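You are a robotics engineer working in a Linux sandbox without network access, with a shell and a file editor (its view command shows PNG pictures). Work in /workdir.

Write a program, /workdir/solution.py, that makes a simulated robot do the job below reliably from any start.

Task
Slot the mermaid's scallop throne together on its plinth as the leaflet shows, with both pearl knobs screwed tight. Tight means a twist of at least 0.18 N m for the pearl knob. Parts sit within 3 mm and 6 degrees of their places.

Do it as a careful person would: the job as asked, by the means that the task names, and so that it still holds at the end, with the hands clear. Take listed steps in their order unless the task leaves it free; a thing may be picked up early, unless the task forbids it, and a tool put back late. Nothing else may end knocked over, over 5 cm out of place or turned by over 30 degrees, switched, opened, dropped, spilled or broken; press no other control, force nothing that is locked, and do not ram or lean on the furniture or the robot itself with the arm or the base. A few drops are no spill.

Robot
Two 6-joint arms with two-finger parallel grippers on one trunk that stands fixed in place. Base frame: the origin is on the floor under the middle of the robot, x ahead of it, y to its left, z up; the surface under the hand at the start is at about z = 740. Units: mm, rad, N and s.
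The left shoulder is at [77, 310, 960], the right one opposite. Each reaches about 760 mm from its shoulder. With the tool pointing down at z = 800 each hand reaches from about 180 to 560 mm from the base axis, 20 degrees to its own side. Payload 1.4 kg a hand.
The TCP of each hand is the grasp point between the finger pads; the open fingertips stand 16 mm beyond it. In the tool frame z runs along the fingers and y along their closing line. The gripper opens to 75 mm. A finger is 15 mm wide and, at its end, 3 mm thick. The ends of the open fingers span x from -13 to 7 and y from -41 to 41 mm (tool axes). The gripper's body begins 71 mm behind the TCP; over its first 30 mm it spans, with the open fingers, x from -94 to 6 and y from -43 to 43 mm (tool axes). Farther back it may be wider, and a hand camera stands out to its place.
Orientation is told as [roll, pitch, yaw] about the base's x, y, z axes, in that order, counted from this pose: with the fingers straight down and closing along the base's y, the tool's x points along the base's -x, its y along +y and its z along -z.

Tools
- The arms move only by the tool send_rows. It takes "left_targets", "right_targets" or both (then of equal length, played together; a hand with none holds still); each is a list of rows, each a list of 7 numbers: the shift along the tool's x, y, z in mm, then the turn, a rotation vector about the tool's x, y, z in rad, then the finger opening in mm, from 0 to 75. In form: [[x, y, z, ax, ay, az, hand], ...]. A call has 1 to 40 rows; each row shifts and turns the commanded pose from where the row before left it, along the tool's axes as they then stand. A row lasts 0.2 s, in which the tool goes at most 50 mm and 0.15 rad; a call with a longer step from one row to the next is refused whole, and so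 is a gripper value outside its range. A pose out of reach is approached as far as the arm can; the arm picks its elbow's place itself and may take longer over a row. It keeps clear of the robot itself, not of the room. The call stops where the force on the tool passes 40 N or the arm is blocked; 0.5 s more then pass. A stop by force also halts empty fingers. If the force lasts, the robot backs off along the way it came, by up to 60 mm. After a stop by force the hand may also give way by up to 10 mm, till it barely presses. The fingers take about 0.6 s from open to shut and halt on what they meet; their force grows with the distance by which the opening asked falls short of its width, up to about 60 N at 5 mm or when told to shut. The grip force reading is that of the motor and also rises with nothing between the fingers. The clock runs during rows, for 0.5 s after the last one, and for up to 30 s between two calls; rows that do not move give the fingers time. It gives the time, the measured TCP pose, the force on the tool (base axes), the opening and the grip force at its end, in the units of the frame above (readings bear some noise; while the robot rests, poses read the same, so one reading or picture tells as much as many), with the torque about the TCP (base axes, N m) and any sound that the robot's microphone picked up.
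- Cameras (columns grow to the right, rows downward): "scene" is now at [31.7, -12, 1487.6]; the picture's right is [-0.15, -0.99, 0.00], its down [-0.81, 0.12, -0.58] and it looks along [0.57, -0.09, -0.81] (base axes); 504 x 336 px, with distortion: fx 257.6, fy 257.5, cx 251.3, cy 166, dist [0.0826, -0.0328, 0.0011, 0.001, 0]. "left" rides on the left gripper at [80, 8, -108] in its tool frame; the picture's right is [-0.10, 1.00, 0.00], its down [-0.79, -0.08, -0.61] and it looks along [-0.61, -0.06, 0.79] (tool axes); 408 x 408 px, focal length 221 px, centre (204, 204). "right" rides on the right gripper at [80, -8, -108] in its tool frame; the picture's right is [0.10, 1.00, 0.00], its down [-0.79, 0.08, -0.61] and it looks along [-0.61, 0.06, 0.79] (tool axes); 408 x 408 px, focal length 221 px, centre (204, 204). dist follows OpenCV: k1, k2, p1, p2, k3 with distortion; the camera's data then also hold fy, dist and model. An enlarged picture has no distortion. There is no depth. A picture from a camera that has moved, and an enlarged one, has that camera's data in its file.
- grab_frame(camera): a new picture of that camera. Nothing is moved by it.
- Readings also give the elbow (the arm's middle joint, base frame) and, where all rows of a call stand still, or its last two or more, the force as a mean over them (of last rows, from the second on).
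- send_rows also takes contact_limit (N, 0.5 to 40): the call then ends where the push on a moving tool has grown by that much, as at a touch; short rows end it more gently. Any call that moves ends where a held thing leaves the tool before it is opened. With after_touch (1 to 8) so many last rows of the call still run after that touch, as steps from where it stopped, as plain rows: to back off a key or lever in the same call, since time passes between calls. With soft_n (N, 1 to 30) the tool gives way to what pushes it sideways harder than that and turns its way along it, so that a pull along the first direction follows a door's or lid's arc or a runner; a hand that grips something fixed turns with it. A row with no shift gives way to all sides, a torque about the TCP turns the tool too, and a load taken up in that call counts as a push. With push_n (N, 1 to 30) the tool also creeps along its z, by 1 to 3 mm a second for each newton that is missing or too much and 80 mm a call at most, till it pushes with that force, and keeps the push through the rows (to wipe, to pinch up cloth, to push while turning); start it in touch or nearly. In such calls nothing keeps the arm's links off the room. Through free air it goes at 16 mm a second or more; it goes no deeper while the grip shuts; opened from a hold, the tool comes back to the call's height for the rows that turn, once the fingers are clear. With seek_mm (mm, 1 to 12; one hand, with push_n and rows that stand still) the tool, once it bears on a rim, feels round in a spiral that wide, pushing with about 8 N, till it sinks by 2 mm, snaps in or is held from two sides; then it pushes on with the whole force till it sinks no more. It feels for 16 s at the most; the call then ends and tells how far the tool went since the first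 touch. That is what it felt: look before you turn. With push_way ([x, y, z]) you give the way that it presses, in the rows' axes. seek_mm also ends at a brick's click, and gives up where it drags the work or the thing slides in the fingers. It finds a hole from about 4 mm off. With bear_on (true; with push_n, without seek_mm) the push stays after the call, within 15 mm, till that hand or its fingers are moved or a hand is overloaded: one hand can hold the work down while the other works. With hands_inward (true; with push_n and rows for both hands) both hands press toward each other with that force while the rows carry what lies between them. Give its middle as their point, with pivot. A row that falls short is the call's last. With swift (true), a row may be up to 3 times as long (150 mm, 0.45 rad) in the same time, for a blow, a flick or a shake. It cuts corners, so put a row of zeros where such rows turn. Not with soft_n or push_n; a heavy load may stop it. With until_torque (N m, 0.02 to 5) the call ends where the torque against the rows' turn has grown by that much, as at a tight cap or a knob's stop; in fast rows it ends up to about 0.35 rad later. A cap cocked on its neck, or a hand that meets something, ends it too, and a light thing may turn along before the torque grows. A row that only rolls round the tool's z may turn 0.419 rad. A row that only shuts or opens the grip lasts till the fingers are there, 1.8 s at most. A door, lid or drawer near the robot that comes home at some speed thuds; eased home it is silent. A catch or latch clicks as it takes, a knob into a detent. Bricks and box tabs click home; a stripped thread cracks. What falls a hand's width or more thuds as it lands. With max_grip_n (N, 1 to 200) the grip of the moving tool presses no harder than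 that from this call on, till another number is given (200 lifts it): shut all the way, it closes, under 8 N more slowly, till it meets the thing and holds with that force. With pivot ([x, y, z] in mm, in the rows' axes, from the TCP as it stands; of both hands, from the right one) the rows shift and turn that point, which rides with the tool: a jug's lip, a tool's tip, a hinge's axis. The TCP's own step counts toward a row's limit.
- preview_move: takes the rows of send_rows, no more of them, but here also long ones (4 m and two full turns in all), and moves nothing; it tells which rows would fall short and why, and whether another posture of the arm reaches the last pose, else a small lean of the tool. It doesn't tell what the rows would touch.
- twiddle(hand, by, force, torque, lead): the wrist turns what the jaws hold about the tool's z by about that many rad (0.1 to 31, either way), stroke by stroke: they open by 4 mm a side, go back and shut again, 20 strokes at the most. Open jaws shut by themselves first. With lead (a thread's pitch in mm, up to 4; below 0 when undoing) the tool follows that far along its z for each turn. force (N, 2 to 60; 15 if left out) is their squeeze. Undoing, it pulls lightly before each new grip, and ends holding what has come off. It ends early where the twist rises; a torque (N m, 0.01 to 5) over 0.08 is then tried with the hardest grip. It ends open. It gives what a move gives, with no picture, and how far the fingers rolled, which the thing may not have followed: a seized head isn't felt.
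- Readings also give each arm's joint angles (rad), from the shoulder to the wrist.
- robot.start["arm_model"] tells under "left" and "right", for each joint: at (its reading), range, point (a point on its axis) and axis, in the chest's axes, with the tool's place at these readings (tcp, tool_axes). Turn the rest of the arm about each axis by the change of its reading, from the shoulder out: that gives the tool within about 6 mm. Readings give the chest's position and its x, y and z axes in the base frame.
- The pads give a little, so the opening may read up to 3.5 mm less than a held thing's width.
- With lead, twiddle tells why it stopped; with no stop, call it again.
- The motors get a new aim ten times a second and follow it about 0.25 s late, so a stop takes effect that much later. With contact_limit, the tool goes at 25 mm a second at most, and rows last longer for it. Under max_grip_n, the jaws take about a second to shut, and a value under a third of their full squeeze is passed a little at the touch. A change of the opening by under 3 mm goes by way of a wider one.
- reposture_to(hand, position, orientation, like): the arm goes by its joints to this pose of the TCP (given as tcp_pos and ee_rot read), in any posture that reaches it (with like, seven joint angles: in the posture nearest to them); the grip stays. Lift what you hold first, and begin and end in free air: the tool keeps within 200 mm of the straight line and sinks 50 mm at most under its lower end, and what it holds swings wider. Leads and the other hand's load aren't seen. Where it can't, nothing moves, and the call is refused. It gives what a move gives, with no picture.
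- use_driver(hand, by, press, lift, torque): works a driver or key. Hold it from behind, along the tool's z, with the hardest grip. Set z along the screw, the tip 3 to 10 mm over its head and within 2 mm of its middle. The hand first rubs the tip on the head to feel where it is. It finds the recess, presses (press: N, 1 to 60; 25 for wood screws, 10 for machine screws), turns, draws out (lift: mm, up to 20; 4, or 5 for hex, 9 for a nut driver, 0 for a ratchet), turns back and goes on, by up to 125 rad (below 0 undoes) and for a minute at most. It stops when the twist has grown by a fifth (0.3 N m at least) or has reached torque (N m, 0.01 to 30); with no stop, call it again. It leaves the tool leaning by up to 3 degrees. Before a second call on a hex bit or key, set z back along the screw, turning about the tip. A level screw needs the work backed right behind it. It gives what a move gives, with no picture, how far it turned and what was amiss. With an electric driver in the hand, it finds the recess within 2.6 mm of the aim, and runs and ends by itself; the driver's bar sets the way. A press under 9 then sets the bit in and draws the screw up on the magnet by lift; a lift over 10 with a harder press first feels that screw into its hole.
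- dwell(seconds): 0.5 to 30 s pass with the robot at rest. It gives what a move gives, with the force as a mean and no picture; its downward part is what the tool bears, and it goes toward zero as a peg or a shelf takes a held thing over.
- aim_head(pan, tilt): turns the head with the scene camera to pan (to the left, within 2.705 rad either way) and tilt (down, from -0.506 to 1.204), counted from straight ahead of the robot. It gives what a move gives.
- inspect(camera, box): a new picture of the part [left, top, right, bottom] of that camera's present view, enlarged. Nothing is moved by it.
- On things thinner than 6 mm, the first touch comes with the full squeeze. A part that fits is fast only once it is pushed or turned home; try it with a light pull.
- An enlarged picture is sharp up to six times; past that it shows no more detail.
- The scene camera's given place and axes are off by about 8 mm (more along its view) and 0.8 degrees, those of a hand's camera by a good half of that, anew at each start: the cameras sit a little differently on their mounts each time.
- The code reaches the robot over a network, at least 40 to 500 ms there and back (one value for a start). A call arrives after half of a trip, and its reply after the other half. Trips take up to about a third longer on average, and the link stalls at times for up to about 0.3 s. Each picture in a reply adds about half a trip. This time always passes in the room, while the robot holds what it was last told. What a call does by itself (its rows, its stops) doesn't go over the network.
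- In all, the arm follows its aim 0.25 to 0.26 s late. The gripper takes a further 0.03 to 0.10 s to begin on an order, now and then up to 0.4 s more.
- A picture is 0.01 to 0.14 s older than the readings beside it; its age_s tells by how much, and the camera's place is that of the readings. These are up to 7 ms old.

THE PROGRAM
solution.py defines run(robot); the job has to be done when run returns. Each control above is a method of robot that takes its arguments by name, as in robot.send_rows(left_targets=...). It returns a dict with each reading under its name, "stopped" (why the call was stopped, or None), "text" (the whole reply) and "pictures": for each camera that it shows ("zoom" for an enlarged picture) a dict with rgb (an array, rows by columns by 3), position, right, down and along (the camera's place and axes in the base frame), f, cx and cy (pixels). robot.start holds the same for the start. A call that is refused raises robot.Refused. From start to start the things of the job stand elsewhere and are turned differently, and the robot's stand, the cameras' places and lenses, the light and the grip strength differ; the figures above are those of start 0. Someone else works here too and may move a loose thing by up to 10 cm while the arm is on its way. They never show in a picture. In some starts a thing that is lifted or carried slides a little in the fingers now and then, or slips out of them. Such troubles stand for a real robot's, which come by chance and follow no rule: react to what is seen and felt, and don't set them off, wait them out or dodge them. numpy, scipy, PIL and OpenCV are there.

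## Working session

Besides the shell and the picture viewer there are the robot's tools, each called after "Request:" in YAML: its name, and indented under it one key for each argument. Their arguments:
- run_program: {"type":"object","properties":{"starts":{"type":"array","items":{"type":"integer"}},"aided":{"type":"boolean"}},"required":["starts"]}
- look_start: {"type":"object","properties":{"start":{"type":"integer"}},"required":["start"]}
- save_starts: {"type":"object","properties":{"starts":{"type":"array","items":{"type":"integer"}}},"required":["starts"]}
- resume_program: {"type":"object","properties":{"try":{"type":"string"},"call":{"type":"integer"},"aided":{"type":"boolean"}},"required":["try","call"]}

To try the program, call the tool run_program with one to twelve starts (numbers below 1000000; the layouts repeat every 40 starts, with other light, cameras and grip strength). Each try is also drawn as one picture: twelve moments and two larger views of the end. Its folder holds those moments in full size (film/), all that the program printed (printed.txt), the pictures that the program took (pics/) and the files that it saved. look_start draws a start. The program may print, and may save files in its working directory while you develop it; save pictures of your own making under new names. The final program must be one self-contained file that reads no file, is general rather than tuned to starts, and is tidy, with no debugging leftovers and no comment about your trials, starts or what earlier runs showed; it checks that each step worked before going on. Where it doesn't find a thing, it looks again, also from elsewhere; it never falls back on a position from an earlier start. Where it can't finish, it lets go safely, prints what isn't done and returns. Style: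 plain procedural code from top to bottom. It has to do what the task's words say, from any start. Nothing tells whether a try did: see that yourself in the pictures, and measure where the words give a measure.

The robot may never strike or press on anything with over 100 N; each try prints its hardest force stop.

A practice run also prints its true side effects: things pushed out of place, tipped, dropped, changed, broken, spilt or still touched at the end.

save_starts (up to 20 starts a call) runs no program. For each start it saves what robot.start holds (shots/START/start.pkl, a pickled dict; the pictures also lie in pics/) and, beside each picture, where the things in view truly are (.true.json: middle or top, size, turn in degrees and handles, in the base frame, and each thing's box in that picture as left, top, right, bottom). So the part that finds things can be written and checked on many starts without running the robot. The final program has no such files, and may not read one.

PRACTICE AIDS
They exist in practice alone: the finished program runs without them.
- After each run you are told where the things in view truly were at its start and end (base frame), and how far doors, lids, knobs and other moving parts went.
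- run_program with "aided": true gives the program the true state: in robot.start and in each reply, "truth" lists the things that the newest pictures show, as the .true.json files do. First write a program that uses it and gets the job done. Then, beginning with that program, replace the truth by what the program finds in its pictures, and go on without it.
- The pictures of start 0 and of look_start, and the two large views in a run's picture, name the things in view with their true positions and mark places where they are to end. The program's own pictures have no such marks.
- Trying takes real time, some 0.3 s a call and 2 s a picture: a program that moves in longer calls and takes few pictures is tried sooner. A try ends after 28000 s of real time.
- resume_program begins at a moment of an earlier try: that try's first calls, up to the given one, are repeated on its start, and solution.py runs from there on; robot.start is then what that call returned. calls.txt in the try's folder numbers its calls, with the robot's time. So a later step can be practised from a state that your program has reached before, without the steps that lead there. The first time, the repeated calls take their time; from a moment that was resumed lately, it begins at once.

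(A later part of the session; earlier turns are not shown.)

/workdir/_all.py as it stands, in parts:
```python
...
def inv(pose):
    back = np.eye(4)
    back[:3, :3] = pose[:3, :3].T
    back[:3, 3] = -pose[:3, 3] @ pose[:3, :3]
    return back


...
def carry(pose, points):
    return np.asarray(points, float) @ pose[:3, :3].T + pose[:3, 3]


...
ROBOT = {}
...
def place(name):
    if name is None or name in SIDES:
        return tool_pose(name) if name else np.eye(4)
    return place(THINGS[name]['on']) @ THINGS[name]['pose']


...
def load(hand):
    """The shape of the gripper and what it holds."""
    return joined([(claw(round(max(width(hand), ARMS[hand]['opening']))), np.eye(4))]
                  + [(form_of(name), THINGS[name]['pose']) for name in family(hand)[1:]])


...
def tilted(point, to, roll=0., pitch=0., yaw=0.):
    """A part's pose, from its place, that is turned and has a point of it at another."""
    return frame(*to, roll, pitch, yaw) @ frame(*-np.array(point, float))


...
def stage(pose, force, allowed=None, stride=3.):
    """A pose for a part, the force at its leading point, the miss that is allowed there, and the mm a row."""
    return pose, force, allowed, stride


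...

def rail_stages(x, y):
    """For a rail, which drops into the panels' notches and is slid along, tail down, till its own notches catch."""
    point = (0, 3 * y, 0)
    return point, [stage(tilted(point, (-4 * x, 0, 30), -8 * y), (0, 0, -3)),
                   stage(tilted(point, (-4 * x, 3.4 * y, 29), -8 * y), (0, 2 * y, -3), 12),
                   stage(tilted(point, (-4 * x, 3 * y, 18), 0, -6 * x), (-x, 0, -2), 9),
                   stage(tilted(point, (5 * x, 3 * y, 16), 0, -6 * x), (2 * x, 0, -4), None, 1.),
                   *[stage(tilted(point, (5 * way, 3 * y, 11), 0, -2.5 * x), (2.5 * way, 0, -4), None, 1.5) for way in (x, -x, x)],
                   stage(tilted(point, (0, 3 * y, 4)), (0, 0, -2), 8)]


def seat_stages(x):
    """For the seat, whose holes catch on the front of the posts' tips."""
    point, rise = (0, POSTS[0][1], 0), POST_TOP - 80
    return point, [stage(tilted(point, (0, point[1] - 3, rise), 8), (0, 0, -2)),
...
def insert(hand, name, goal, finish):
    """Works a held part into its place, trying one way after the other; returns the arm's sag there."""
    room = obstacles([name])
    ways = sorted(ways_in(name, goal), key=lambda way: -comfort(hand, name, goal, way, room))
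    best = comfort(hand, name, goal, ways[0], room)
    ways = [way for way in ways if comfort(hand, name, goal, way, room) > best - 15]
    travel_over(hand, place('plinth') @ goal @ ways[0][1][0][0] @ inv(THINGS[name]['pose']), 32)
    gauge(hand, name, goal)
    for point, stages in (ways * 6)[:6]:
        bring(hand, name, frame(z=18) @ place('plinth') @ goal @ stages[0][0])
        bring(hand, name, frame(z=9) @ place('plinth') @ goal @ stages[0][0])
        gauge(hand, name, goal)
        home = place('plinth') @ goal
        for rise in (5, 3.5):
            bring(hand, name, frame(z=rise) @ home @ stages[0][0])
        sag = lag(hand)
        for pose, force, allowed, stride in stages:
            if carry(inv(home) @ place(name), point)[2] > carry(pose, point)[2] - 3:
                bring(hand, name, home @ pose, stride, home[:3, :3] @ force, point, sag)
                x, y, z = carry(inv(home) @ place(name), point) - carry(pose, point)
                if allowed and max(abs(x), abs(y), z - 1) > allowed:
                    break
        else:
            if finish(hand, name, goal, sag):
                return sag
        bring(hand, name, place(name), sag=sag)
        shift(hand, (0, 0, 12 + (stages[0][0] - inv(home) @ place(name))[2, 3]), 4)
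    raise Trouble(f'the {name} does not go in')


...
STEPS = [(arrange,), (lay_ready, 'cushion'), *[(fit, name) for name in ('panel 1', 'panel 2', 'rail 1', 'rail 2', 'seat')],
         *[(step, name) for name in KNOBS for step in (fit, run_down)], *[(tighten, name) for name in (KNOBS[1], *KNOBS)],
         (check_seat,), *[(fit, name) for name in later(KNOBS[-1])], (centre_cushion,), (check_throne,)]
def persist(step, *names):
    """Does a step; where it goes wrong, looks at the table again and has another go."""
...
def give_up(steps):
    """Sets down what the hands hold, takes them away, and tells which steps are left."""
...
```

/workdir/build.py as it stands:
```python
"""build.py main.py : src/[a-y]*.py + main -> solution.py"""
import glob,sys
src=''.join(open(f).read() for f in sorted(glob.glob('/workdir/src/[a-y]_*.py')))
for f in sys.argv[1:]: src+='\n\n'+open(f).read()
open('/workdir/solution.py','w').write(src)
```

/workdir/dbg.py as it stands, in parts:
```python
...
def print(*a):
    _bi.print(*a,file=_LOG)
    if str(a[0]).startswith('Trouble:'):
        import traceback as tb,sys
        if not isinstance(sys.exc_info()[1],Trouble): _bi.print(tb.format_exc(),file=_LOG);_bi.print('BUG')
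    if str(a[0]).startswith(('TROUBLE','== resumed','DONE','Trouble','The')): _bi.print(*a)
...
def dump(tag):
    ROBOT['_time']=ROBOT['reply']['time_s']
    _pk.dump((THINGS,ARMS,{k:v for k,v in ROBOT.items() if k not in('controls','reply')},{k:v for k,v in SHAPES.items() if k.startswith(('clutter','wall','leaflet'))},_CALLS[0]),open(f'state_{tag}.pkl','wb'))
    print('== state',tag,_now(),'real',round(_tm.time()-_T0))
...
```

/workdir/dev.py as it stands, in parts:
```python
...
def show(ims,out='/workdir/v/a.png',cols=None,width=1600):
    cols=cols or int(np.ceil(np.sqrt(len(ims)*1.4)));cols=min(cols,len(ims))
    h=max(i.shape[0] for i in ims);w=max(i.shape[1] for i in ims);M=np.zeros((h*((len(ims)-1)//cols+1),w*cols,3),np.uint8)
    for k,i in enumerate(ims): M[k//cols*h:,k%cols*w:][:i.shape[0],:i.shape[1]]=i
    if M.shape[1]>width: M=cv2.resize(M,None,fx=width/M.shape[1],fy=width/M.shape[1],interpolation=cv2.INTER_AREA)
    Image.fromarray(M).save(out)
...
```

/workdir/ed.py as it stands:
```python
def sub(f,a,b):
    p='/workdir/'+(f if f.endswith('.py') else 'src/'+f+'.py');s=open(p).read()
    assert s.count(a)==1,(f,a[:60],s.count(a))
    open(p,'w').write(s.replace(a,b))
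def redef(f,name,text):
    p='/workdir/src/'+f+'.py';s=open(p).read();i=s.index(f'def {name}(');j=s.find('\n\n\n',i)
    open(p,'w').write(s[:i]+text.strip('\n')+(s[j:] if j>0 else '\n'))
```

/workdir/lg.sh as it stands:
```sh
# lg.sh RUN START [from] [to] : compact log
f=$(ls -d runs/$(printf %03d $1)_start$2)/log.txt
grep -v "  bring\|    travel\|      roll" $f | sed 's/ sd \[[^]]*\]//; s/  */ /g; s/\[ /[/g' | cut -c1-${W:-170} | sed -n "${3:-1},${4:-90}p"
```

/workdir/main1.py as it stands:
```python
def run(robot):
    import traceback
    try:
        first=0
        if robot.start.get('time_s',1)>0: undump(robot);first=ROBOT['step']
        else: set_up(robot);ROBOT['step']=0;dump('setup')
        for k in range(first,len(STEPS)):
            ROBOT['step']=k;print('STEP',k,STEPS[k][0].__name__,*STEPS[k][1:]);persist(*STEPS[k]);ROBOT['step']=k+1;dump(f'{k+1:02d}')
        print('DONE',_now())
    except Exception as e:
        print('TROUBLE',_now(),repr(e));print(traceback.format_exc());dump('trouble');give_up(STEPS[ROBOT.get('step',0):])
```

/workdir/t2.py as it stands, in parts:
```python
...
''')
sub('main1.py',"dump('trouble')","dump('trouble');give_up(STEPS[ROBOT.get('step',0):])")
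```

```bash
cd /workdir && cat > t9.py <<'E'
from ed import *
redef('k_fit','rail_stages','''
def rail_stages(x, y):
    """For a rail, which drops into the panels' notches and is slid to and fro, tail down, till its own notches catch.

    The panels lean along with it at first, so each slide has to go well beyond the rail's place.
    """
    point = (0, 3 * y, 0)
    slides = [stage(tilted(point, (12 * way, 3 * y, z), 0, -pitch * x), (push * way, 0, -3.5), None, 2.)
              for way, z, pitch in ((x, 16, 6), (-x, 11, 4), (x, 11, 3.5)) for push in (1, 2.5, 4)]
    return point, [stage(tilted(point, (-2 * x, 0, 30), -8 * y), (0, 0, -3)),
                   stage(tilted(point, (-2 * x, 3.4 * y, 29), -8 * y), (0, 2 * y, -3), 12),
                   stage(tilted(point, (-2 * x, 3 * y, 18), 0, -6 * x), (0, 0, -2), 9),
                   *slides, stage(tilted(point, (0, 3 * y, 4)), (0, 0, -2), 8)]
''')
sub('k_fit',"""            if carry(inv(home) @ place(name), point)[2] > carry(pose, point)[2] - 3:
""","""            x, y, z = carry(inv(home) @ place(name), point) - carry(pose, point)
            if z > -3 and (allowed or x * force[0] <= 0):
""")
s=open('main1.py').read().replace("range(first,len(STEPS))","range(first,6)").replace("persist(*STEPS[k])","(STEPS[k][0](*STEPS[k][1:]) if k>3 else persist(*STEPS[k]))").replace(";give_up(STEPS[ROBOT.get('step',0):])","")
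open('main4.py','w').write(s)
E
python3 t9.py; python3 build.py dbg.py main4.py; for s in 48 59 49 56; do echo == $s; sh lg.sh 34 $s 1 4000 | grep "PLAN\|PLACED\|DRAG\|dragged\|>>\|^The\|TAKE.*\(cushion\|knob\)" | grep -v "panel\|rail" | sed 's/PLACED //' | cut -c1-120; done
```

```text
== 48
PLAN [350. -204.] -90.0 [-90. 0.] -128.88844300001898
TAKE [37s #13] knob 1 right tilt 0 reach [100.6]
TAKE [94s #28] knob 2 right tilt 0 reach [92.]
DRAG [119s #43] rib rack from [505.9 70.2] -117 to [410.3 70.2] -134
 dragged [150s #59] [420.3 74.3] -129 o4
DRAG [150s #59] plinth from [462.6 -230.4] -85 to [350. -204.] -90
 dragged [182s #74] [377.6 -187.8] -66 o5
DRAG [182s #74] plinth from [377.6 -187.8] -66 to [350. -204.] -90
 dragged [210s #90] [338.8 -204. ] -84 o6
DRAG [210s #90] plinth from [338.8 -204. ] -84 to [350. -204.] -90
 dragged [238s #108] [353.3 -208.6] -92 o7
TAKE [238s #108] cushion right tilt 25 reach [61.4]
== 59
PLAN [422. 12.] -70.0 [-90. 60.] -99.2973363609128
TAKE [37s #13] knob 1 right tilt 15 reach [43.6]
TAKE [93s #28] knob 2 right tilt 0 reach [68.1]
TAKE [122s #43] cushion right tilt 45 reach [48.9]
DRAG [150s #57] rib rack from [560.6 182.8] -99 to [465. 248.4] -99
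 dragged [186s #74] [473.6 243. ] -102 o6
DRAG [186s #74] plinth from [513.5 -134.7] -114 to [422. 12.] -70
 dragged [219s #89] [410.4 8.5] -81 o7
DRAG [219s #89] plinth from [410.4 8.5] -81 to [422. 12.] -70
 dragged [249s #104] [424.4 14.5] -73 o8
[1597s #697] seat [1. -0.4 0.2] [-0.1 -0. -0.3] 
TAKE [1597s #697] knob 1 right tilt 0 reach [98.5]
TAKE [1630s #712] knob 1 left tilt 0 reach [63.9]
TAKE [1778s #772] knob 2 right tilt 0 reach [77.7]
[2161s #1011] seat [0.8 0.3 -0.1] [0.1 -0.1 -0.2] 
[2212s #1041] purple 1 [0.8 0.7 0.3] [0.2 2.2 -0.1] 
[2270s #1071] purple 2 [0.3 0.3 0.8] [0.4 2.6 0.4] 
[2315s #1100] orange 1 [0.7 0.5 0.1] [-0.2 2.5 0.3] 
[2388s #1141] orange 2 [0.1 -0.3 0.3] [0.4 2.7 0. ] 
[2433s #1173] yellow 1 [0.1 -0.1 -1.1] [-0.9 3.4 0.2] 
[2493s #1203] yellow 2 [-0.2 0. -0.3] [0.3 2.7 0. ] 
DRAG [2493s #1203] rib rack from [473.9 242.8] -102 to [554.2 213.2] -120
 dragged [2527s #1218] [544.3 223.4] -124 o110
DRAG [2527s #1218] rib rack from [544.3 223.4] -124 to [556.6 210.8] -112
 dragged [2553s #1233] [546.1 213.8] -118 o112
[2646s #1285] pink 1 [-0.5 -0.2 -2.2] [-1. -0.3 -2.2] 
TAKE [2646s #1285] cushion right tilt 0 reach [93.1]
[2708s #1312] cushion [-1.3 1.6 1.3] [0.1 -0.5 0.7] 
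[2724s #1327] cushion [-0.3 0.8 1.7] [-0. -0.3 -0.3] 
[2740s #1341] cushion [0.5 -0.4 1.4] [0. -0.4 -0.1] 
== 49
DRAG [37s #13] plate rack from [489.9 -421. ] -110 to [460.3 -438.6] -110
 dragged [72s #28] [467. -435.4] -108 o2
PLAN [350. 12.] -20.0 [-75. 30.] -99.293863528134
TAKE [72s #28] knob 1 right tilt 0 reach [88.]
TAKE [124s #43] knob 2 right tilt 0 reach [59.]
DRAG [152s #57] rib rack from [509.6 221. ] -99 to [429. 256.6] -99
 dragged [185s #73] [438.2 250.2] -103 o6
DRAG [185s #73] plinth from [470.4 -86.3] -99 to [346.5 -22.4] -46
 dragged [218s #88] [341.1 -42. ] -62 o7
DRAG [218s #88] plinth from [341.1 -42. ] -62 to [357.1 17.8] -27
 dragged [249s #103] [353.5 22. ] -25 o8
TAKE [249s #103] cushion left tilt 15 reach [37.9]
TAKE [268s #114] cushion left tilt 25 reach [44.]
[985s #471] seat [0.8 0.4 -0.4] [-0. 0.1 0.3] 
TAKE [985s #471] knob 1 right tilt 0 reach [62.3]
TAKE [1134s #540] knob 2 right tilt 0 reach [50.1]
[1486s #755] seat [0.8 0.9 0. ] [-0.2 0.1 -0. ] 
[1539s #784] purple 1 [0.7 -0.3 0.2] [-0.3 2.1 -0.5] 
[1592s #814] purple 2 [0.6 0.1 1.2] [0.9 2.8 1.2] 
[1643s #843] orange 1 [0.9 -0.2 0.1] [-0.2 2.1 -0.3] 
[1700s #874] orange 2 [0.5 0.1 1.2] [0.5 2.8 1.2] 
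[1751s #905] yellow 1 [0.7 0. 0.1] [-0. 2.8 0. ] 
[1819s #946] yellow 2 [0.5 0.2 0.5] [-0.1 2.4 -0.2] 
DRAG [1819s #946] rib rack from [438.1 250.3] -103 to [515.2 215.4] -110
 dragged [1851s #963] [506.8 223.1] -118 o97
DRAG [1851s #963] rib rack from [506.8 223.1] -118 to [517.6 213.2] -100
 dragged [1877s #977] [510.3 215.5] -108 o99
[1957s #1027] pink 1 [0.8 0.6 0.9] [0.4 -0.8 0.2] 
TAKE [1957s #1027] cushion right tilt 15 reach [95.6]
[2002s #1054] cushion [-1.7 -0.7 1. ] [0.1 0.3 -0.5] 
[2020s #1069] cushion [-1. -0.3 1.6] [0.1 0.9 0. ] 
[2038s #1084] cushion [-0.3 0.9 1.6] [0. 0.7 -0.2] 
The cushion may be out of its place.
== 56
PLAN [326. -12.] -59.99999999999999 [0. 0.] -99.95497518317207
TAKE [35s #13] knob 2 right tilt 0 reach [78.8]
DRAG [96s #28] plinth from [386.3 -90.7] -101 to [321.9 -17.8] -65
 dragged [127s #43] [309.9 -27.3] -77 o2
DRAG [127s #43] plinth from [309.9 -27.3] -77 to [326. -12.] -60
 dragged [158s #60] [333.3 -9.8] -64 o3
[953s #448] seat [-0.5 0.3 -0.2] [0.4 -0.2 -0.3] 
TAKE [953s #448] knob 1 right tilt 0 reach [44.5]
TAKE [1107s #512] knob 2 right tilt 0 reach [55.3]
[1479s #737] seat [-0.2 1. -0.6] [0.2 -0. -0.1] 
[1534s #769] purple 1 [0.7 -0.1 0.5] [0.8 2.1 -0.5] 
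[1608s #811] purple 2 [0.3 -0. 0.8] [1. 2.9 0.7] 
[1654s #841] orange 1 [0.8 0.1 0.1] [-0.4 2.4 -0.3] 
[1730s #884] orange 2 [-0. -0.1 0.5] [0.6 2.9 -0.2] 
[1788s #923] yellow 1 [0.6 -0.1 0.1] [-0.2 2.9 0.4] 
[1850s #952] yellow 2 [0.2 0.3 -0. ] [0.9 2.5 0.4] 
[1912s #983] pink 1 [0.4 0.3 -0. ] [0.7 -0.5 0.6] 
TAKE [1912s #983] cushion left tilt 0 reach [47.2]
TAKE [1958s #1003] cushion left tilt 0 reach [50.8]
[1998s #1032] cushion [1.5 0.8 2.2] [0.1 -0.6 -1. ] 
[2016s #1048] cushion [1.8 1.9 2.2] [0.1 -0.5 -0.5] 
[2034s #1064] cushion [2.7 3.3 2.2] [0.2 -0.7 -0. ] 
[2049s #1078] cushion [-0.1 4.3 1.7] [0.2 -0.7 0.6] 
[2065s #1092] cushion [-0.4 1.6 1.4] [0.1 -0.8 0.1] 
```

Request:
run_program:
  starts: [48,59,56,42]

```text
start 48: the program ran to its end; ended at 466 s after 237 calls; force stops 0; side effects: none; picture: runs/035_start48/film.png
truly, at the start (base frame, mm): throne plinth middle [469.0, -224.0, 789.0], turned -84.0 degrees; teal side panel middle [415.0, -534.0, 783.0], turned -98.0 degrees; blue cross rail middle [332.0, -522.0, 763.0], turned -98.0 degrees; teal side panel middle [457.0, -540.0, 783.0], turned -98.0 degrees; blue cross rail middle [373.0, -528.0, 763.0], turned -98.0 degrees; throne seat middle [432.0, -393.0, 751.0], turned -8.0 degrees; pink shell rib middle [564.0, 134.0, 808.0], turned -117.0 degrees; yellow shell rib middle [549.0, 10.0, 803.0], turned -117.0 degrees; yellow shell rib middle [436.0, 67.0, 803.0], turned -117.0 degrees; orange shell rib middle [517.0, 134.0, 792.0], turned -117.0 degrees; orange shell rib middle [592.0, 96.0, 792.0], turned -117.0 degrees; purple shell rib middle [511.0, 29.0, 780.0], turned -117.0 degrees; purple shell rib middle [481.0, 156.0, 780.0], turned -117.0 degrees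; red velvet cushion middle [557.0, -88.0, 749.0], turned -7.0 degrees; pearl knob middle [360.0, -115.0, 752.0], turned -145.0 degrees; pearl knob middle [310.0, -324.0, 752.0], turned -30.0 degrees
truly, at the end (base frame, mm): throne plinth middle [346.0, -200.0, 789.0], turned -86.0 degrees; teal side panel middle [343.0, -155.0, 785.0], turned 4.0 degrees; blue cross rail middle [374.0, -198.0, 805.0], turned 94.0 degrees; teal side panel middle [349.0, -245.0, 785.0], turned 4.0 degrees; blue cross rail middle [318.0, -202.0, 805.0], turned 94.0 degrees; throne seat middle [432.0, -393.0, 751.0], turned -8.0 degrees; pink shell rib middle [492.0, 121.0, 808.0], turned -130.0 degrees; yellow shell rib middle [445.0, 6.0, 803.0], turned -130.0 degrees; yellow shell rib middle [347.0, 89.0, 803.0], turned -130.0 degrees; orange shell rib middle [443.0, 134.0, 792.0], turned -130.0 degrees; orange shell rib middle [507.0, 81.0, 792.0], turned -130.0 degrees; purple shell rib middle [413.0, 33.0, 780.0], turned -130.0 degrees; purple shell rib middle [413.0, 164.0, 780.0], turned -130.0 degrees; red velvet cushion middle [504.0, -256.0, 749.0], turned -6.0 degrees; pearl knob middle [267.0, -395.0, 752.0], turned 156.0 degrees; pearl knob middle [246.0, -456.0, 752.0], turned -1.0 degrees
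DONE [465s #237]

start 59: the program ran to its end; ended at 563 s after 259 calls; force stops 0; side effects: none; picture: runs/035_start59/film.png
truly, at the start (base frame, mm): throne plinth middle [502.0, -134.0, 789.0], turned -113.0 degrees; teal side panel middle [493.0, -452.0, 783.0], turned -97.0 degrees; blue cross rail middle [410.0, -442.0, 763.0], turned -97.0 degrees; teal side panel middle [535.0, -457.0, 783.0], turned -97.0 degrees; blue cross rail middle [452.0, -447.0, 763.0], turned -97.0 degrees; throne seat middle [464.0, -299.0, 751.0], turned -24.0 degrees; pink shell rib middle [580.0, 255.0, 808.0], turned -99.0 degrees; yellow shell rib middle [603.0, 132.0, 803.0], turned -99.0 degrees; yellow shell rib middle [479.0, 151.0, 803.0], turned -99.0 degrees; orange shell rib middle [535.0, 240.0, 792.0], turned -99.0 degrees; orange shell rib middle [618.0, 227.0, 792.0], turned -99.0 degrees; purple shell rib middle [561.0, 138.0, 780.0], turned -99.0 degrees; purple shell rib middle [494.0, 250.0, 780.0], turned -99.0 degrees; red velvet cushion middle [592.0, 18.0, 749.0], turned -7.0 degrees; pearl knob middle [386.0, 17.0, 752.0], turned 124.0 degrees; pearl knob middle [380.0, 93.0, 752.0], turned 44.0 degrees
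truly, at the end (base frame, mm): throne plinth middle [413.0, 14.0, 789.0], turned -74.0 degrees; teal side panel middle [401.0, 58.0, 785.0], turned 17.0 degrees; blue cross rail middle [440.0, 23.0, 805.0], turned 106.0 degrees; teal side panel middle [426.0, -29.0, 785.0], turned -163.0 degrees; blue cross rail middle [386.0, 6.0, 805.0], turned 106.0 degrees; throne seat middle [464.0, -299.0, 751.0], turned -24.0 degrees; pink shell rib middle [495.0, 315.0, 808.0], turned -103.0 degrees; yellow shell rib middle [513.0, 190.0, 803.0], turned -103.0 degrees; yellow shell rib middle [387.0, 218.0, 803.0], turned -102.0 degrees; orange shell rib middle [452.0, 302.0, 792.0], turned -103.0 degrees; orange shell rib middle [534.0, 284.0, 792.0], turned -103.0 degrees; purple shell rib middle [472.0, 199.0, 780.0], turned -103.0 degrees; purple shell rib middle [412.0, 315.0, 780.0], turned -103.0 degrees; red velvet cushion middle [306.0, -381.0, 749.0], turned -65.0 degrees; pearl knob middle [330.0, -164.0, 752.0], turned 155.0 degrees; pearl knob middle [305.0, -202.0, 752.0], turned 45.0 degrees
Trouble: the knob 2 is not where it was
DONE [563s #259]

start 56: the program ran to its end; ended at 434 s after 217 calls; force stops 0; side effects: none; picture: runs/035_start56/film.png
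truly, at the start (base frame, mm): throne plinth middle [388.0, -87.0, 789.0], turned -101.0 degrees; teal side panel middle [335.0, -391.0, 783.0], turned -95.0 degrees; blue cross rail middle [251.0, -383.0, 763.0], turned -95.0 degrees; teal side panel middle [376.0, -395.0, 783.0], turned -95.0 degrees; blue cross rail middle [293.0, -387.0, 763.0], turned -95.0 degrees; throne seat middle [333.0, -238.0, 751.0], turned -18.0 degrees; pink shell rib middle [474.0, 290.0, 808.0], turned -99.0 degrees; yellow shell rib middle [497.0, 167.0, 803.0], turned -99.0 degrees; yellow shell rib middle [372.0, 187.0, 803.0], turned -99.0 degrees; orange shell rib middle [429.0, 275.0, 792.0], turned -99.0 degrees; orange shell rib middle [512.0, 262.0, 792.0], turned -99.0 degrees; purple shell rib middle [455.0, 173.0, 780.0], turned -99.0 degrees; purple shell rib middle [388.0, 285.0, 780.0], turned -99.0 degrees; red velvet cushion middle [448.0, 70.0, 749.0], turned -38.0 degrees; pearl knob middle [298.0, 122.0, 752.0], turned 5.0 degrees; pearl knob middle [276.0, 41.0, 752.0], turned 150.0 degrees
truly, at the end (base frame, mm): throne plinth middle [332.0, -8.0, 789.0], turned -63.0 degrees; teal side panel middle [312.0, 31.0, 785.0], turned 27.0 degrees; blue cross rail middle [358.0, 4.0, 805.0], turned 118.0 degrees; teal side panel middle [353.0, -48.0, 785.0], turned 27.0 degrees; blue cross rail middle [308.0, -22.0, 805.0], turned 118.0 degrees; throne seat middle [332.0, -242.0, 751.0], turned -16.0 degrees; pink shell rib middle [474.0, 290.0, 808.0], turned -99.0 degrees; yellow shell rib middle [497.0, 167.0, 803.0], turned -99.0 degrees; yellow shell rib middle [372.0, 187.0, 803.0], turned -99.0 degrees; orange shell rib middle [429.0, 275.0, 792.0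], turned -99.0 degrees; orange shell rib middle [512.0, 262.0, 792.0], turned -99.0 degrees; purple shell rib middle [455.0, 173.0, 780.0], turned -99.0 degrees; purple shell rib middle [388.0, 285.0, 780.0], turned -99.0 degrees; red velvet cushion middle [448.0, 70.0, 749.0], turned -38.0 degrees; pearl knob middle [298.0, 122.0, 752.0], turned 5.0 degrees; rib rack middle [441.0, 219.0, 751.0], turned -99.0 degrees
DONE [433s #217]

start 42: the program ran to its end; ended at 285 s after 126 calls; force stops 0; side effects: none; picture: runs/035_start42/film.png
truly, at the start (base frame, mm): throne plinth middle [522.0, -169.0, 789.0], turned -95.0 degrees; teal side panel middle [471.0, -482.0, 783.0], turned -110.0 degrees; blue cross rail middle [392.0, -452.0, 763.0], turned -110.0 degrees; teal side panel middle [510.0, -496.0, 783.0], turned -110.0 degrees; blue cross rail middle [431.0, -467.0, 763.0], turned -110.0 degrees; throne seat middle [506.0, -336.0, 751.0], turned -9.0 degrees; pink shell rib middle [615.0, 219.0, 808.0], turned -99.0 degrees; yellow shell rib middle [638.0, 96.0, 803.0], turned -99.0 degrees; yellow shell rib middle [514.0, 116.0, 803.0], turned -99.0 degrees; orange shell rib middle [571.0, 205.0, 792.0], turned -99.0 degrees; orange shell rib middle [654.0, 191.0, 792.0], turned -99.0 degrees; purple shell rib middle [597.0, 102.0, 780.0], turned -99.0 degrees; purple shell rib middle [530.0, 214.0, 780.0], turned -99.0 degrees; red velvet cushion middle [626.0, -17.0, 749.0], turned -9.0 degrees; pearl knob middle [411.0, 75.0, 752.0], turned 99.0 degrees; pearl knob middle [428.0, -35.0, 752.0], turned 153.0 degrees
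truly, at the end (base frame, mm): throne plinth middle [414.0, -30.0, 789.0], turned -81.0 degrees; teal side panel middle [471.0, -482.0, 783.0], turned -110.0 degrees; blue cross rail middle [392.0, -452.0, 763.0], turned -110.0 degrees; teal side panel middle [510.0, -496.0, 783.0], turned -110.0 degrees; blue cross rail middle [431.0, -467.0, 763.0], turned -110.0 degrees; throne seat middle [506.0, -336.0, 751.0], turned -9.0 degrees; yellow shell rib middle [518.0, 136.0, 803.0], turned -104.0 degrees; yellow shell rib middle [394.0, 167.0, 803.0], turned -103.0 degrees; purple shell rib middle [477.0, 146.0, 780.0], turned -104.0 degrees; red velvet cushion middle [626.0, -17.0, 749.0], turned -9.0 degrees; pearl knob middle [342.0, -272.0, 752.0], turned 99.0 degrees; pearl knob middle [320.0, -370.0, 752.0], turned 92.0 degrees; rib rack middle [467.0, 193.0, 751.0], turned -104.0 degrees; throne leaflet middle [742.0, -277.0, 873.0], turned -95.0 degrees; hair yarn middle [634.0, 343.0, 748.0], turned -4.0 degrees; tail fabric middle [505.0, 358.0, 748.0], turned -13.0 degrees
Trouble: the cushion is not where it was
Trouble: the cushion is not where it was
Trouble: the cushion is not where it was
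Trouble: the cushion is not where it was
Trouble: the cushion is not where it was
TROUBLE [284s #126] Trouble('the attempts are used up')
```

```bash
cd /workdir; for s in 48 59 56; do echo == $s; awk '/STEP 4 /,/STEP 6 /' runs/035_start$s/log.txt | grep  "bring.*-3.5\]\|bring.*-3.5 \]\|PLACED\|wiggled\|want \[ *-\?0\. \+-\?3\. \+4\. *\]" | sed 's/  */ /g; s/\[ /[/g; s/ lag.*//' | cut -c1-140 | head -40; done; sh lg.sh 35 42 1 200 | tail -42 | head -30
```

```text
== 48
 wiggled [0.2 0.6 28.9 -0.3 0.2 0.4]
 bring 189 F [1. 0. -3.5] want [12. 3. 11.] miss [-3.8 0.2 -0.3] ang [0. 4.5 -0.1]
 bring 190 F [2.5 -0. -3.5] want [12. 3. 11.] miss [-2. 0.2 -0.5] ang [-0.1 4.3 -0.1]
 bring 191 F [4. 0. -3.5] want [12. 3. 11.] miss [0.1 -0.1 -0.4] ang [-0.3 4.1 -0.1]
 bring 192 F [-1. -0. -3.5] want [-12. 3. 11.] miss [4.6 -1.1 -0.1] ang [-0.4 3.5 -0.1]
 bring 193 F [-2.5 0. -3.5] want [-12. 3. 11.] miss [2.9 -0.3 0.1] ang [-0.1 3.6 -0.2]
 bring 194 F [-4. -0. -3.5] want [-12. 3. 11.] miss [1.7 -1.3 -0.4] ang [-0.3 3.1 -0.2]
 bring 195 F [0. 0. -2.] want [0. 3. 4.] miss [-0.4 0.2 -4.3] ang [0.3 -0.2 -0.3]
 wiggled [-1.6 0.1 -1. -0.1 -0. -0.5]
PLACED [399s #203] rail 1 [0.2 -0.4 0.2] [-0.1 0.5 -0.4] 
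 wiggled [0.2 0.7 31.4 0.1 0.3 0.2]
 bring 225 F [-1. -0. -3.5] want [-12. -3. 16.] miss [8. -0.1 1.8] ang [-0.1 4. -0.4]
 bring 226 F [-2.5 -0. -3.5] want [-12. -3. 16.] miss [4.1 0.7 0.2] ang [0.1 4.3 -0.1]
 bring 227 F [-4. -0. -3.5] want [-12. -3. 16.] miss [3.5 1.6 -2.4] ang [0.4 4.6 -0.2]
 bring 228 F [1. 0. -3.5] want [12. -3. 11.] miss [-3.8 2.4 -5.5] ang [0.6 3.7 -0.4]
 bring 229 F [0. 0. -2.] want [-0. -3. 4.] miss [-0.7 0.6 -3. ] ang [0.3 -0.1 -0.3]
 wiggled [-0.8 0.6 0.4 -0. -0.2 -0.7]
PLACED [465s #237] rail 2 [0.1 -0.4 0.2] [0.2 0.5 -0.4] 
== 59
 wiggled [0.3 -1.8 30.7 -0.5 -0.4 -0. ]
 bring 204 F [1. 0. -3.5] want [12. 3. 16.] miss [-4.6 0.8 0.9] ang [0.3 -5.4 -0. ]
 bring 205 F [2.5 -0. -3.5] want [12. 3. 16.] miss [-2. 1.5 -2.8] ang [0.4 -5.5 -0. ]
 bring 206 F [4. 0. -3.5] want [12. 3. 16.] miss [-0.2 1.3 -2.8] ang [0.6 -5.7 0.1]
 bring 207 F [-1. -0. -3.5] want [-12. 3. 11.] miss [4.6 -0.1 -1.5] ang [0.4 -5.2 -0.1]
 bring 208 F [-2.5 0. -3.5] want [-12. 3. 11.] miss [2.1 0.3 -1.8] ang [0.6 -4.8 -0.2]
 bring 209 F [-4. -0. -3.5] want [-12. 3. 11.] miss [-0.4 0.2 -2.4] ang [0.7 -4.3 -0.5]
 bring 210 F [1. 0. -3.5] want [12. 3. 11.] miss [-8.1 1.7 -9. ] ang [0.8 -2. -0.3]
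 bring 211 F [0. 0. -2.] want [0. 3. 4.] miss [-0. 1.7 -4.5] ang [0.8 0.1 -0.1]
 wiggled [-0.8 1.2 -1.3 0.6 -0.1 -0.4]
PLACED [479s #219] rail 1 [0. -0.1 -0.4] [0.1 0.1 -0.1] 
 wiggled [1.9 -2.8 30.6 -0.6 -0.3 0.1]
 bring 242 F [-1. -0. -3.5] want [-12. -3. 16.] miss [6.9 1.5 1.2] ang [0.7 4.2 0.3]
 bring 243 F [-2.5 0. -3.5] want [-12. -3. 16.] miss [5.6 1.8 0.9] ang [0.7 4.2 0.1]
 bring 244 F [-4. -0. -3.5] want [-12. -3. 16.] miss [2.3 3.2 0.1] ang [1.3 4.6 -0.3]
 bring 245 F [1. 0. -3.5] want [12. -3. 11.] miss [-5. 3. 4.7] ang [1. 3.8 -0.2]
 bring 246 F [2.5 -0. -3.5] want [12. -3. 11.] miss [-3.6 3.1 5.1] ang [1. 3.7 -0.2]
 bring 247 F [4. 0. -3.5] want [12. -3. 11.] miss [-2.7 2.8 5.1] ang [0.9 3.6 -0. ]
 bring 248 F [-1. -0. -3.5] want [-12. -3. 11.] miss [6.4 0.3 2.6] ang [0.2 2. -0. ]
 bring 249 F [-2.5 0. -3.5] want [-12. -3. 11.] miss [4.5 0.2 2.8] ang [0.3 2.1 -0.1]
 bring 250 F [-4. -0. -3.5] want [-12. -3. 11.] miss [2.2 0.8 2.8] ang [0.5 2.3 -0.4]
 bring 251 F [0. 0. -2.] want [-0. -3. 4.] miss [0. 0.3 8.4] ang [0.3 -0.7 -0.3]
 wiggled [-2.3 1.1 -0.6 0.6 0.1 -0.3]
PLACED [563s #259] rail 2 [-0.2 -0.1 -0.4] [-0.2 -0.2 -0.3] 
== 56
 wiggled [-1.5 -0.9 33.3 -0.3 0.1 0.2]
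 bring 141 F [-1. -0. -3.5] want [-12. 3. 16.] miss [3.2 0. -3.4] ang [-0.2 5.5 0.2]
 bring 142 F [1. 0. -3.5] want [12. 3. 11.] miss [-4.8 1. -0.8] ang [0.3 4.7 0.1]
 bring 143 F [2.5 -0. -3.5] want [12. 3. 11.] miss [-2.8 1.4 -1.8] ang [0.4 4.6 0.2]
 bring 144 F [4. 0. -3.5] want [12. 3. 11.] miss [-1.5 1.5 -4.8] ang [0.6 4.3 0.2]
 bring 145 F [0. 0. -2.] want [0. 3. 4.] miss [-2. 0.2 -4.7] ang [0.3 0.5 0.2]
 wiggled [-1.5 0.2 -1.6 0. 0.1 0.2]
PLACED [317s #153] rail 1 [-0.5 -0.4 0.8] [-0.2 0.5 0.3] 
 wiggled [1.1 -0.7 33.3 -0.2 -0.3 0.3]
 bring 168 F [0. 0. 0.] want [2. 3. 48.4] miss [-1.8 -0.5 1.6] ang [8. -0.2 -0.4]
 bring 186 F [1. -0. -3.5] want [12. -3. 16.] miss [-9. 3.4 2.5] ang [0.4 -4.5 -0.7]
 bring 187 F [2.5 0. -3.5] want [12. -3. 16.] miss [-8. 3.4 2.8] ang [0.7 -4.4 -0.7]
 bring 188 F [4. -0. -3.5] want [12. -3. 16.] miss [-6.7 3.2 2.7] ang [0.7 -4.6 -0.6]
 bring 189 F [-1. 0. -3.5] want [-12. -3. 11.] miss [4.1 1.9 6.8] ang [-0. -4. -0.4]
 bring 190 F [-2.5 -0. -3.5] want [-12. -3. 11.] miss [2.9 1.7 7. ] ang [-0.2 -4. -0.1]
 bring 191 F [-4. 0. -3.5] want [-12. -3. 11.] miss [2. 1.4 6.8] ang [-0.2 -3.9 -0.2]
 bring 192 F [1. -0. -3.5] want [12. -3. 11.] miss [-8.2 1.9 4.8] ang [0.1 -1.8 -0.5]
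 bring 193 F [2.5 0. -3.5] want [12. -3. 11.] miss [-5.5 2. 5.1] ang [-0. -2. -0.2]
 bring 194 F [4. -0. -3.5] want [12. -3. 11.] miss [-4.6 2. 4.9] ang [-0. -2. -0.3]
 bring 195 F [0. 0. -2.] want [0. -3. 4.] miss [-1.2 0.8 10.2] ang [-0.2 0.5 -0.5]
 bring 207 F [1. 0. -3.5] want [12. -3. 11.] miss [-4. 1.1 -2.6] ang [0.2 4.2 -0.1]
 bring 208 F [2.5 -0. -3.5] want [12. -3. 11.] miss [-3. 1.3 -4.2] ang [0.4 4. -0.2]
 bring 209 F [0. 0. -2.] want [-0. -3. 4.] miss [0.5 -0.4 -2.6] ang [-0.6 0.5 -0.1]
 wiggled [-0.5 -0. -0.1 -0.2 -0.2 -0.1]
PLACED [433s #217] rail 2 [-0.6 -0.3 0.4] [-0. 0.5 0.1] 
LOOK [196s #82]
== state trouble82 [196s #82] real 284
TAKE [209s #90] cushion left tilt 35 reach [12.3]
 sight left False share [0] err [18.4 21.4 -9.8] [-0. 3.5 1.3] o8
 remeasure cushion False share [36] sd [0. 0. 0. 0. 0. 0.] o9
 FAIL approach the cushion is not where it was share [36]
 FAIL take the cushion is not where it was share [36]
Trouble: the cushion is not where it was
LOOK [218s #93]
== state trouble93 [218s #93] real 311
TAKE [231s #101] cushion left tilt 35 reach [12.3]
 sight left False share [0] err [18.4 21.4 -9.9] [-0. 3.5 1.3] o10
 remeasure cushion False share [38] sd [0. 0. 0. 0. 0. 0.] o11
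 FAIL approach the cushion is not where it was share [38]
 FAIL take the cushion is not where it was share [38]
Trouble: the cushion is not where it was
LOOK [240s #104]
== state trouble104 [240s #104] real 337
TAKE [253s #112] cushion left tilt 35 reach [12.2]
 sight left False share [0] err [18.5 21.4 -10. ] [-0. 3.5 1.3] o12
 remeasure cushion False share [36] sd [0. 0. 0. 0. 0. 0.] o13
 FAIL approach the cushion is not where it was share [36]
 FAIL take the cushion is not where it was share [36]
Trouble: the cushion is not where it was
LOOK [262s #115]
== state trouble115 [262s #115] real 366
TAKE [275s #123] cushion left tilt 35 reach [12.3]
 sight left False share [0] err [18.4 21.4 -10. ] [-0. 3.5 1.3] o14
 remeasure cushion False share [36] sd [0. 0. 0. 0. 0. 0.] o15
 FAIL approach the cushion is not where it was share [36]
```

```bash
cd /workdir && cat ov.py | head -20; python3 ov.py 035 start42 8 9; sh lg.sh 35 42 1 200 | grep -n "PLAN\|DRAG\|dragged\|TAKE\|sight" | head -30; sh lg.sh 33 42 1 200 | grep -A4 "TAKE.*cushion" | head -12
```

```text
import sys,glob
from dev import *
r=glob.glob(f'/workdir/runs/{int(sys.argv[1]):03d}_*{sys.argv[2]}')[0] if sys.argv[2]!='-' else glob.glob(f'/workdir/runs/{int(sys.argv[1]):03d}_*')[0]
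fs=[f for a in sys.argv[3:] for f in sorted(glob.glob(f'{r}/o{int(a):03d}_*.jpg'))]
show([np.array(Image.open(f)) for f in fs],cols=2 if len(fs)<=4 else 3)
1: sight right True share [97] err [18.7 10.9 1.3] [-1.7 -1.9 0.9] 
2: sight left True share [88] err [13.6 15.2 -4.8] [-1.1 3.8 1.7] 
5:PLAN [434. -24.] -80.0 [-120. 45.] -98.76623928839103
6:TAKE [37s #13] knob 1 right tilt 15 reach [35.5]
7: sight right True share [95] err [13.8 12.2 -4.7] [-1.2 -2.6 1.9] 
11: sight right True share [90] err [17.6 8.8 -4.9] [-1.3 -2.2 2.2] 
12:TAKE [78s #29] knob 2 right tilt 0 reach [69.2]
13: sight right True share [83] err [18.2 13.1 -0.3] [-0.9 -2.5 2.3] 
17: sight right True share [89] err [19.1 11.1 0.7] [-1.7 -1.7 2. ] 
18:DRAG [112s #44] rib rack from [597.9 159.1] -99 to [472.3 209.7] -99
20: sight left True share [89] err [16.9 18.3 -3.7] [-0.6 3.4 2.4] 
23: dragged [147s #61] [483.1 203.6] -104 o4
24:DRAG [147s #61] plinth from [540.3 -158.6] -95 to [434. -24.] -80
26: sight right True share [96] err [17.9 14.6 1.1] [-0.9 -2.3 1.6] 
28: dragged [187s #79] [430.8 -20.1] -81 o5
31:TAKE [187s #79] cushion left tilt 35 reach [11.7]
32: sight left False share [0] err [18.4 21.4 -10. ] [-0. 3.5 1.3] o6
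39:TAKE [209s #90] cushion left tilt 35 reach [12.3]
40: sight left False share [0] err [18.4 21.4 -9.8] [-0. 3.5 1.3] o8
47:TAKE [231s #101] cushion left tilt 35 reach [12.3]
48: sight left False share [0] err [18.4 21.4 -9.9] [-0. 3.5 1.3] o10
55:TAKE [253s #112] cushion left tilt 35 reach [12.2]
56: sight left False share [0] err [18.5 21.4 -10. ] [-0. 3.5 1.3] o12
63:TAKE [275s #123] cushion left tilt 35 reach [12.3]
64: sight left False share [0] err [18.4 21.4 -10. ] [-0. 3.5 1.3] o14
TAKE [217s #93] cushion left tilt 35 reach [11.6]
 sight left False share [76] err [18.1 21.5 -10.2] [0.1 3.4 1.3] o7
 remeasure cushion True share [40] sd [9.2 -4. -0. 0. 0. 0.2] o8
 at grip [233s #101] [-0.5 -0.3 0.1 0.2 -0.2 0.2]
 taken [236s #103] width 53.2 lag [0.4 -1.7 4.2] z 5.2
```

View /workdir/v/a.png

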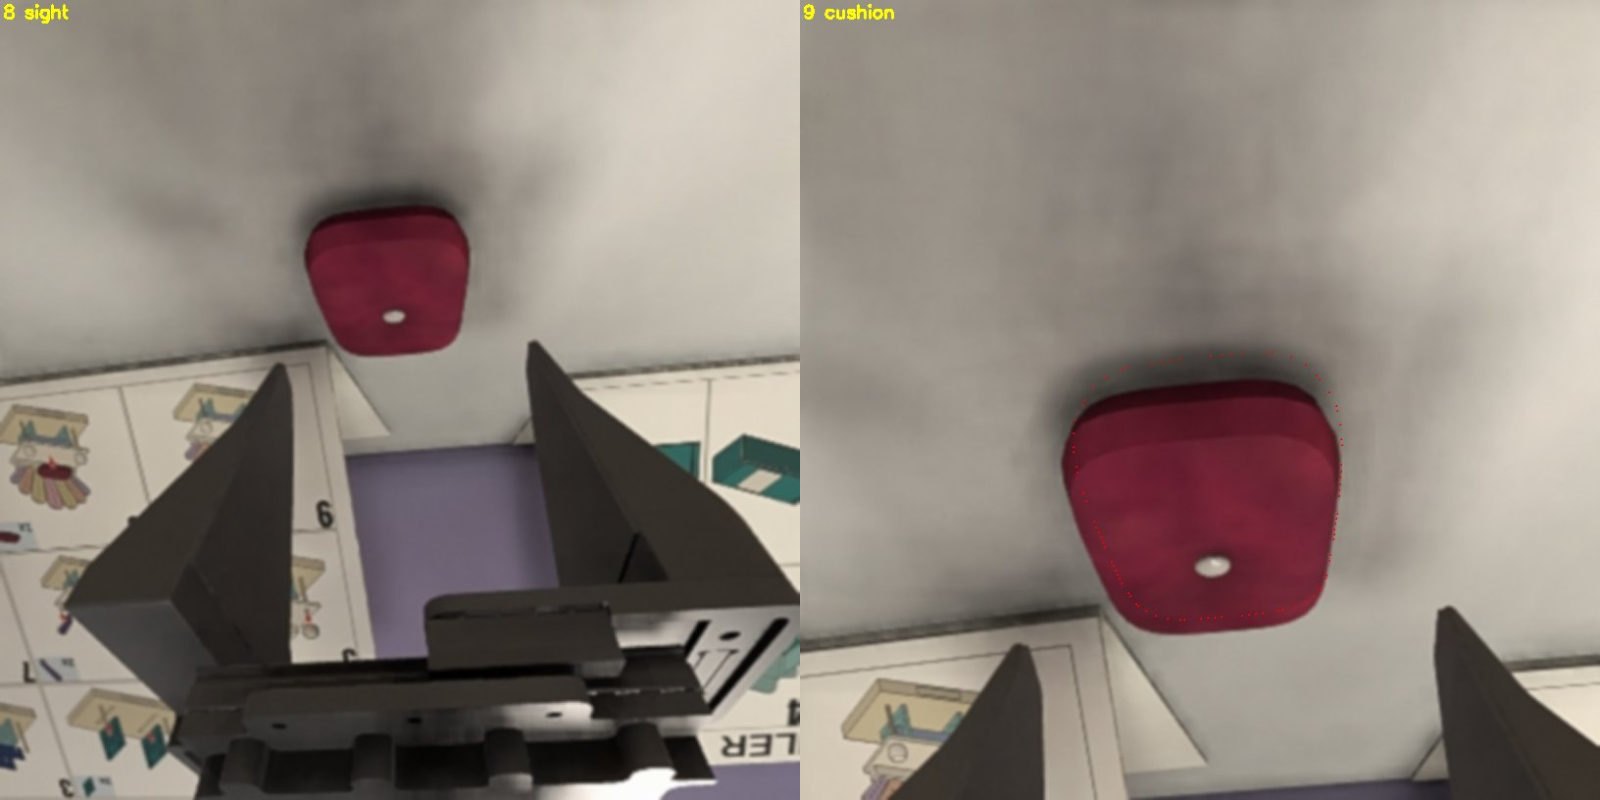

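```bash
cd /workdir && cat > t10.py <<'E'
from m25 import *
out=[]
for f in sorted(glob.glob('runs/03[0-5]*/pics/*zoom.json')):
    p=json.load(open(f))
    if p['position'][2]>1400: continue
    im=np.array(Image.open(f[:-4]+'png').convert('RGB')).astype(np.float32);r,g,b=np.moveaxis(cv2.GaussianBlur(im,(0,0),.7)+3,2,0)
    m=((r>1.9*g)&(b>.85*g)&(b<.75*r)).astype(np.uint8)
    cs=cv2.findContours(m,cv2.RETR_EXTERNAL,cv2.CHAIN_APPROX_NONE)[0]
    if not cs: continue
    c=max(cs,key=cv2.contourArea);A=cv2.contourArea(c)
    if A>6000 and A>.985*cv2.contourArea(cv2.convexHull(c)) and c.min()>3 and c.max()<403: out.append(f)
print(len(out));pickle.dump(out,open('cush.pkl','wb'))
show([np.array(Image.open(f[:-4]+'png').convert('RGB')) for f in out[:24]],cols=6)
E
python3 t10.py | head
```

```text
80
```

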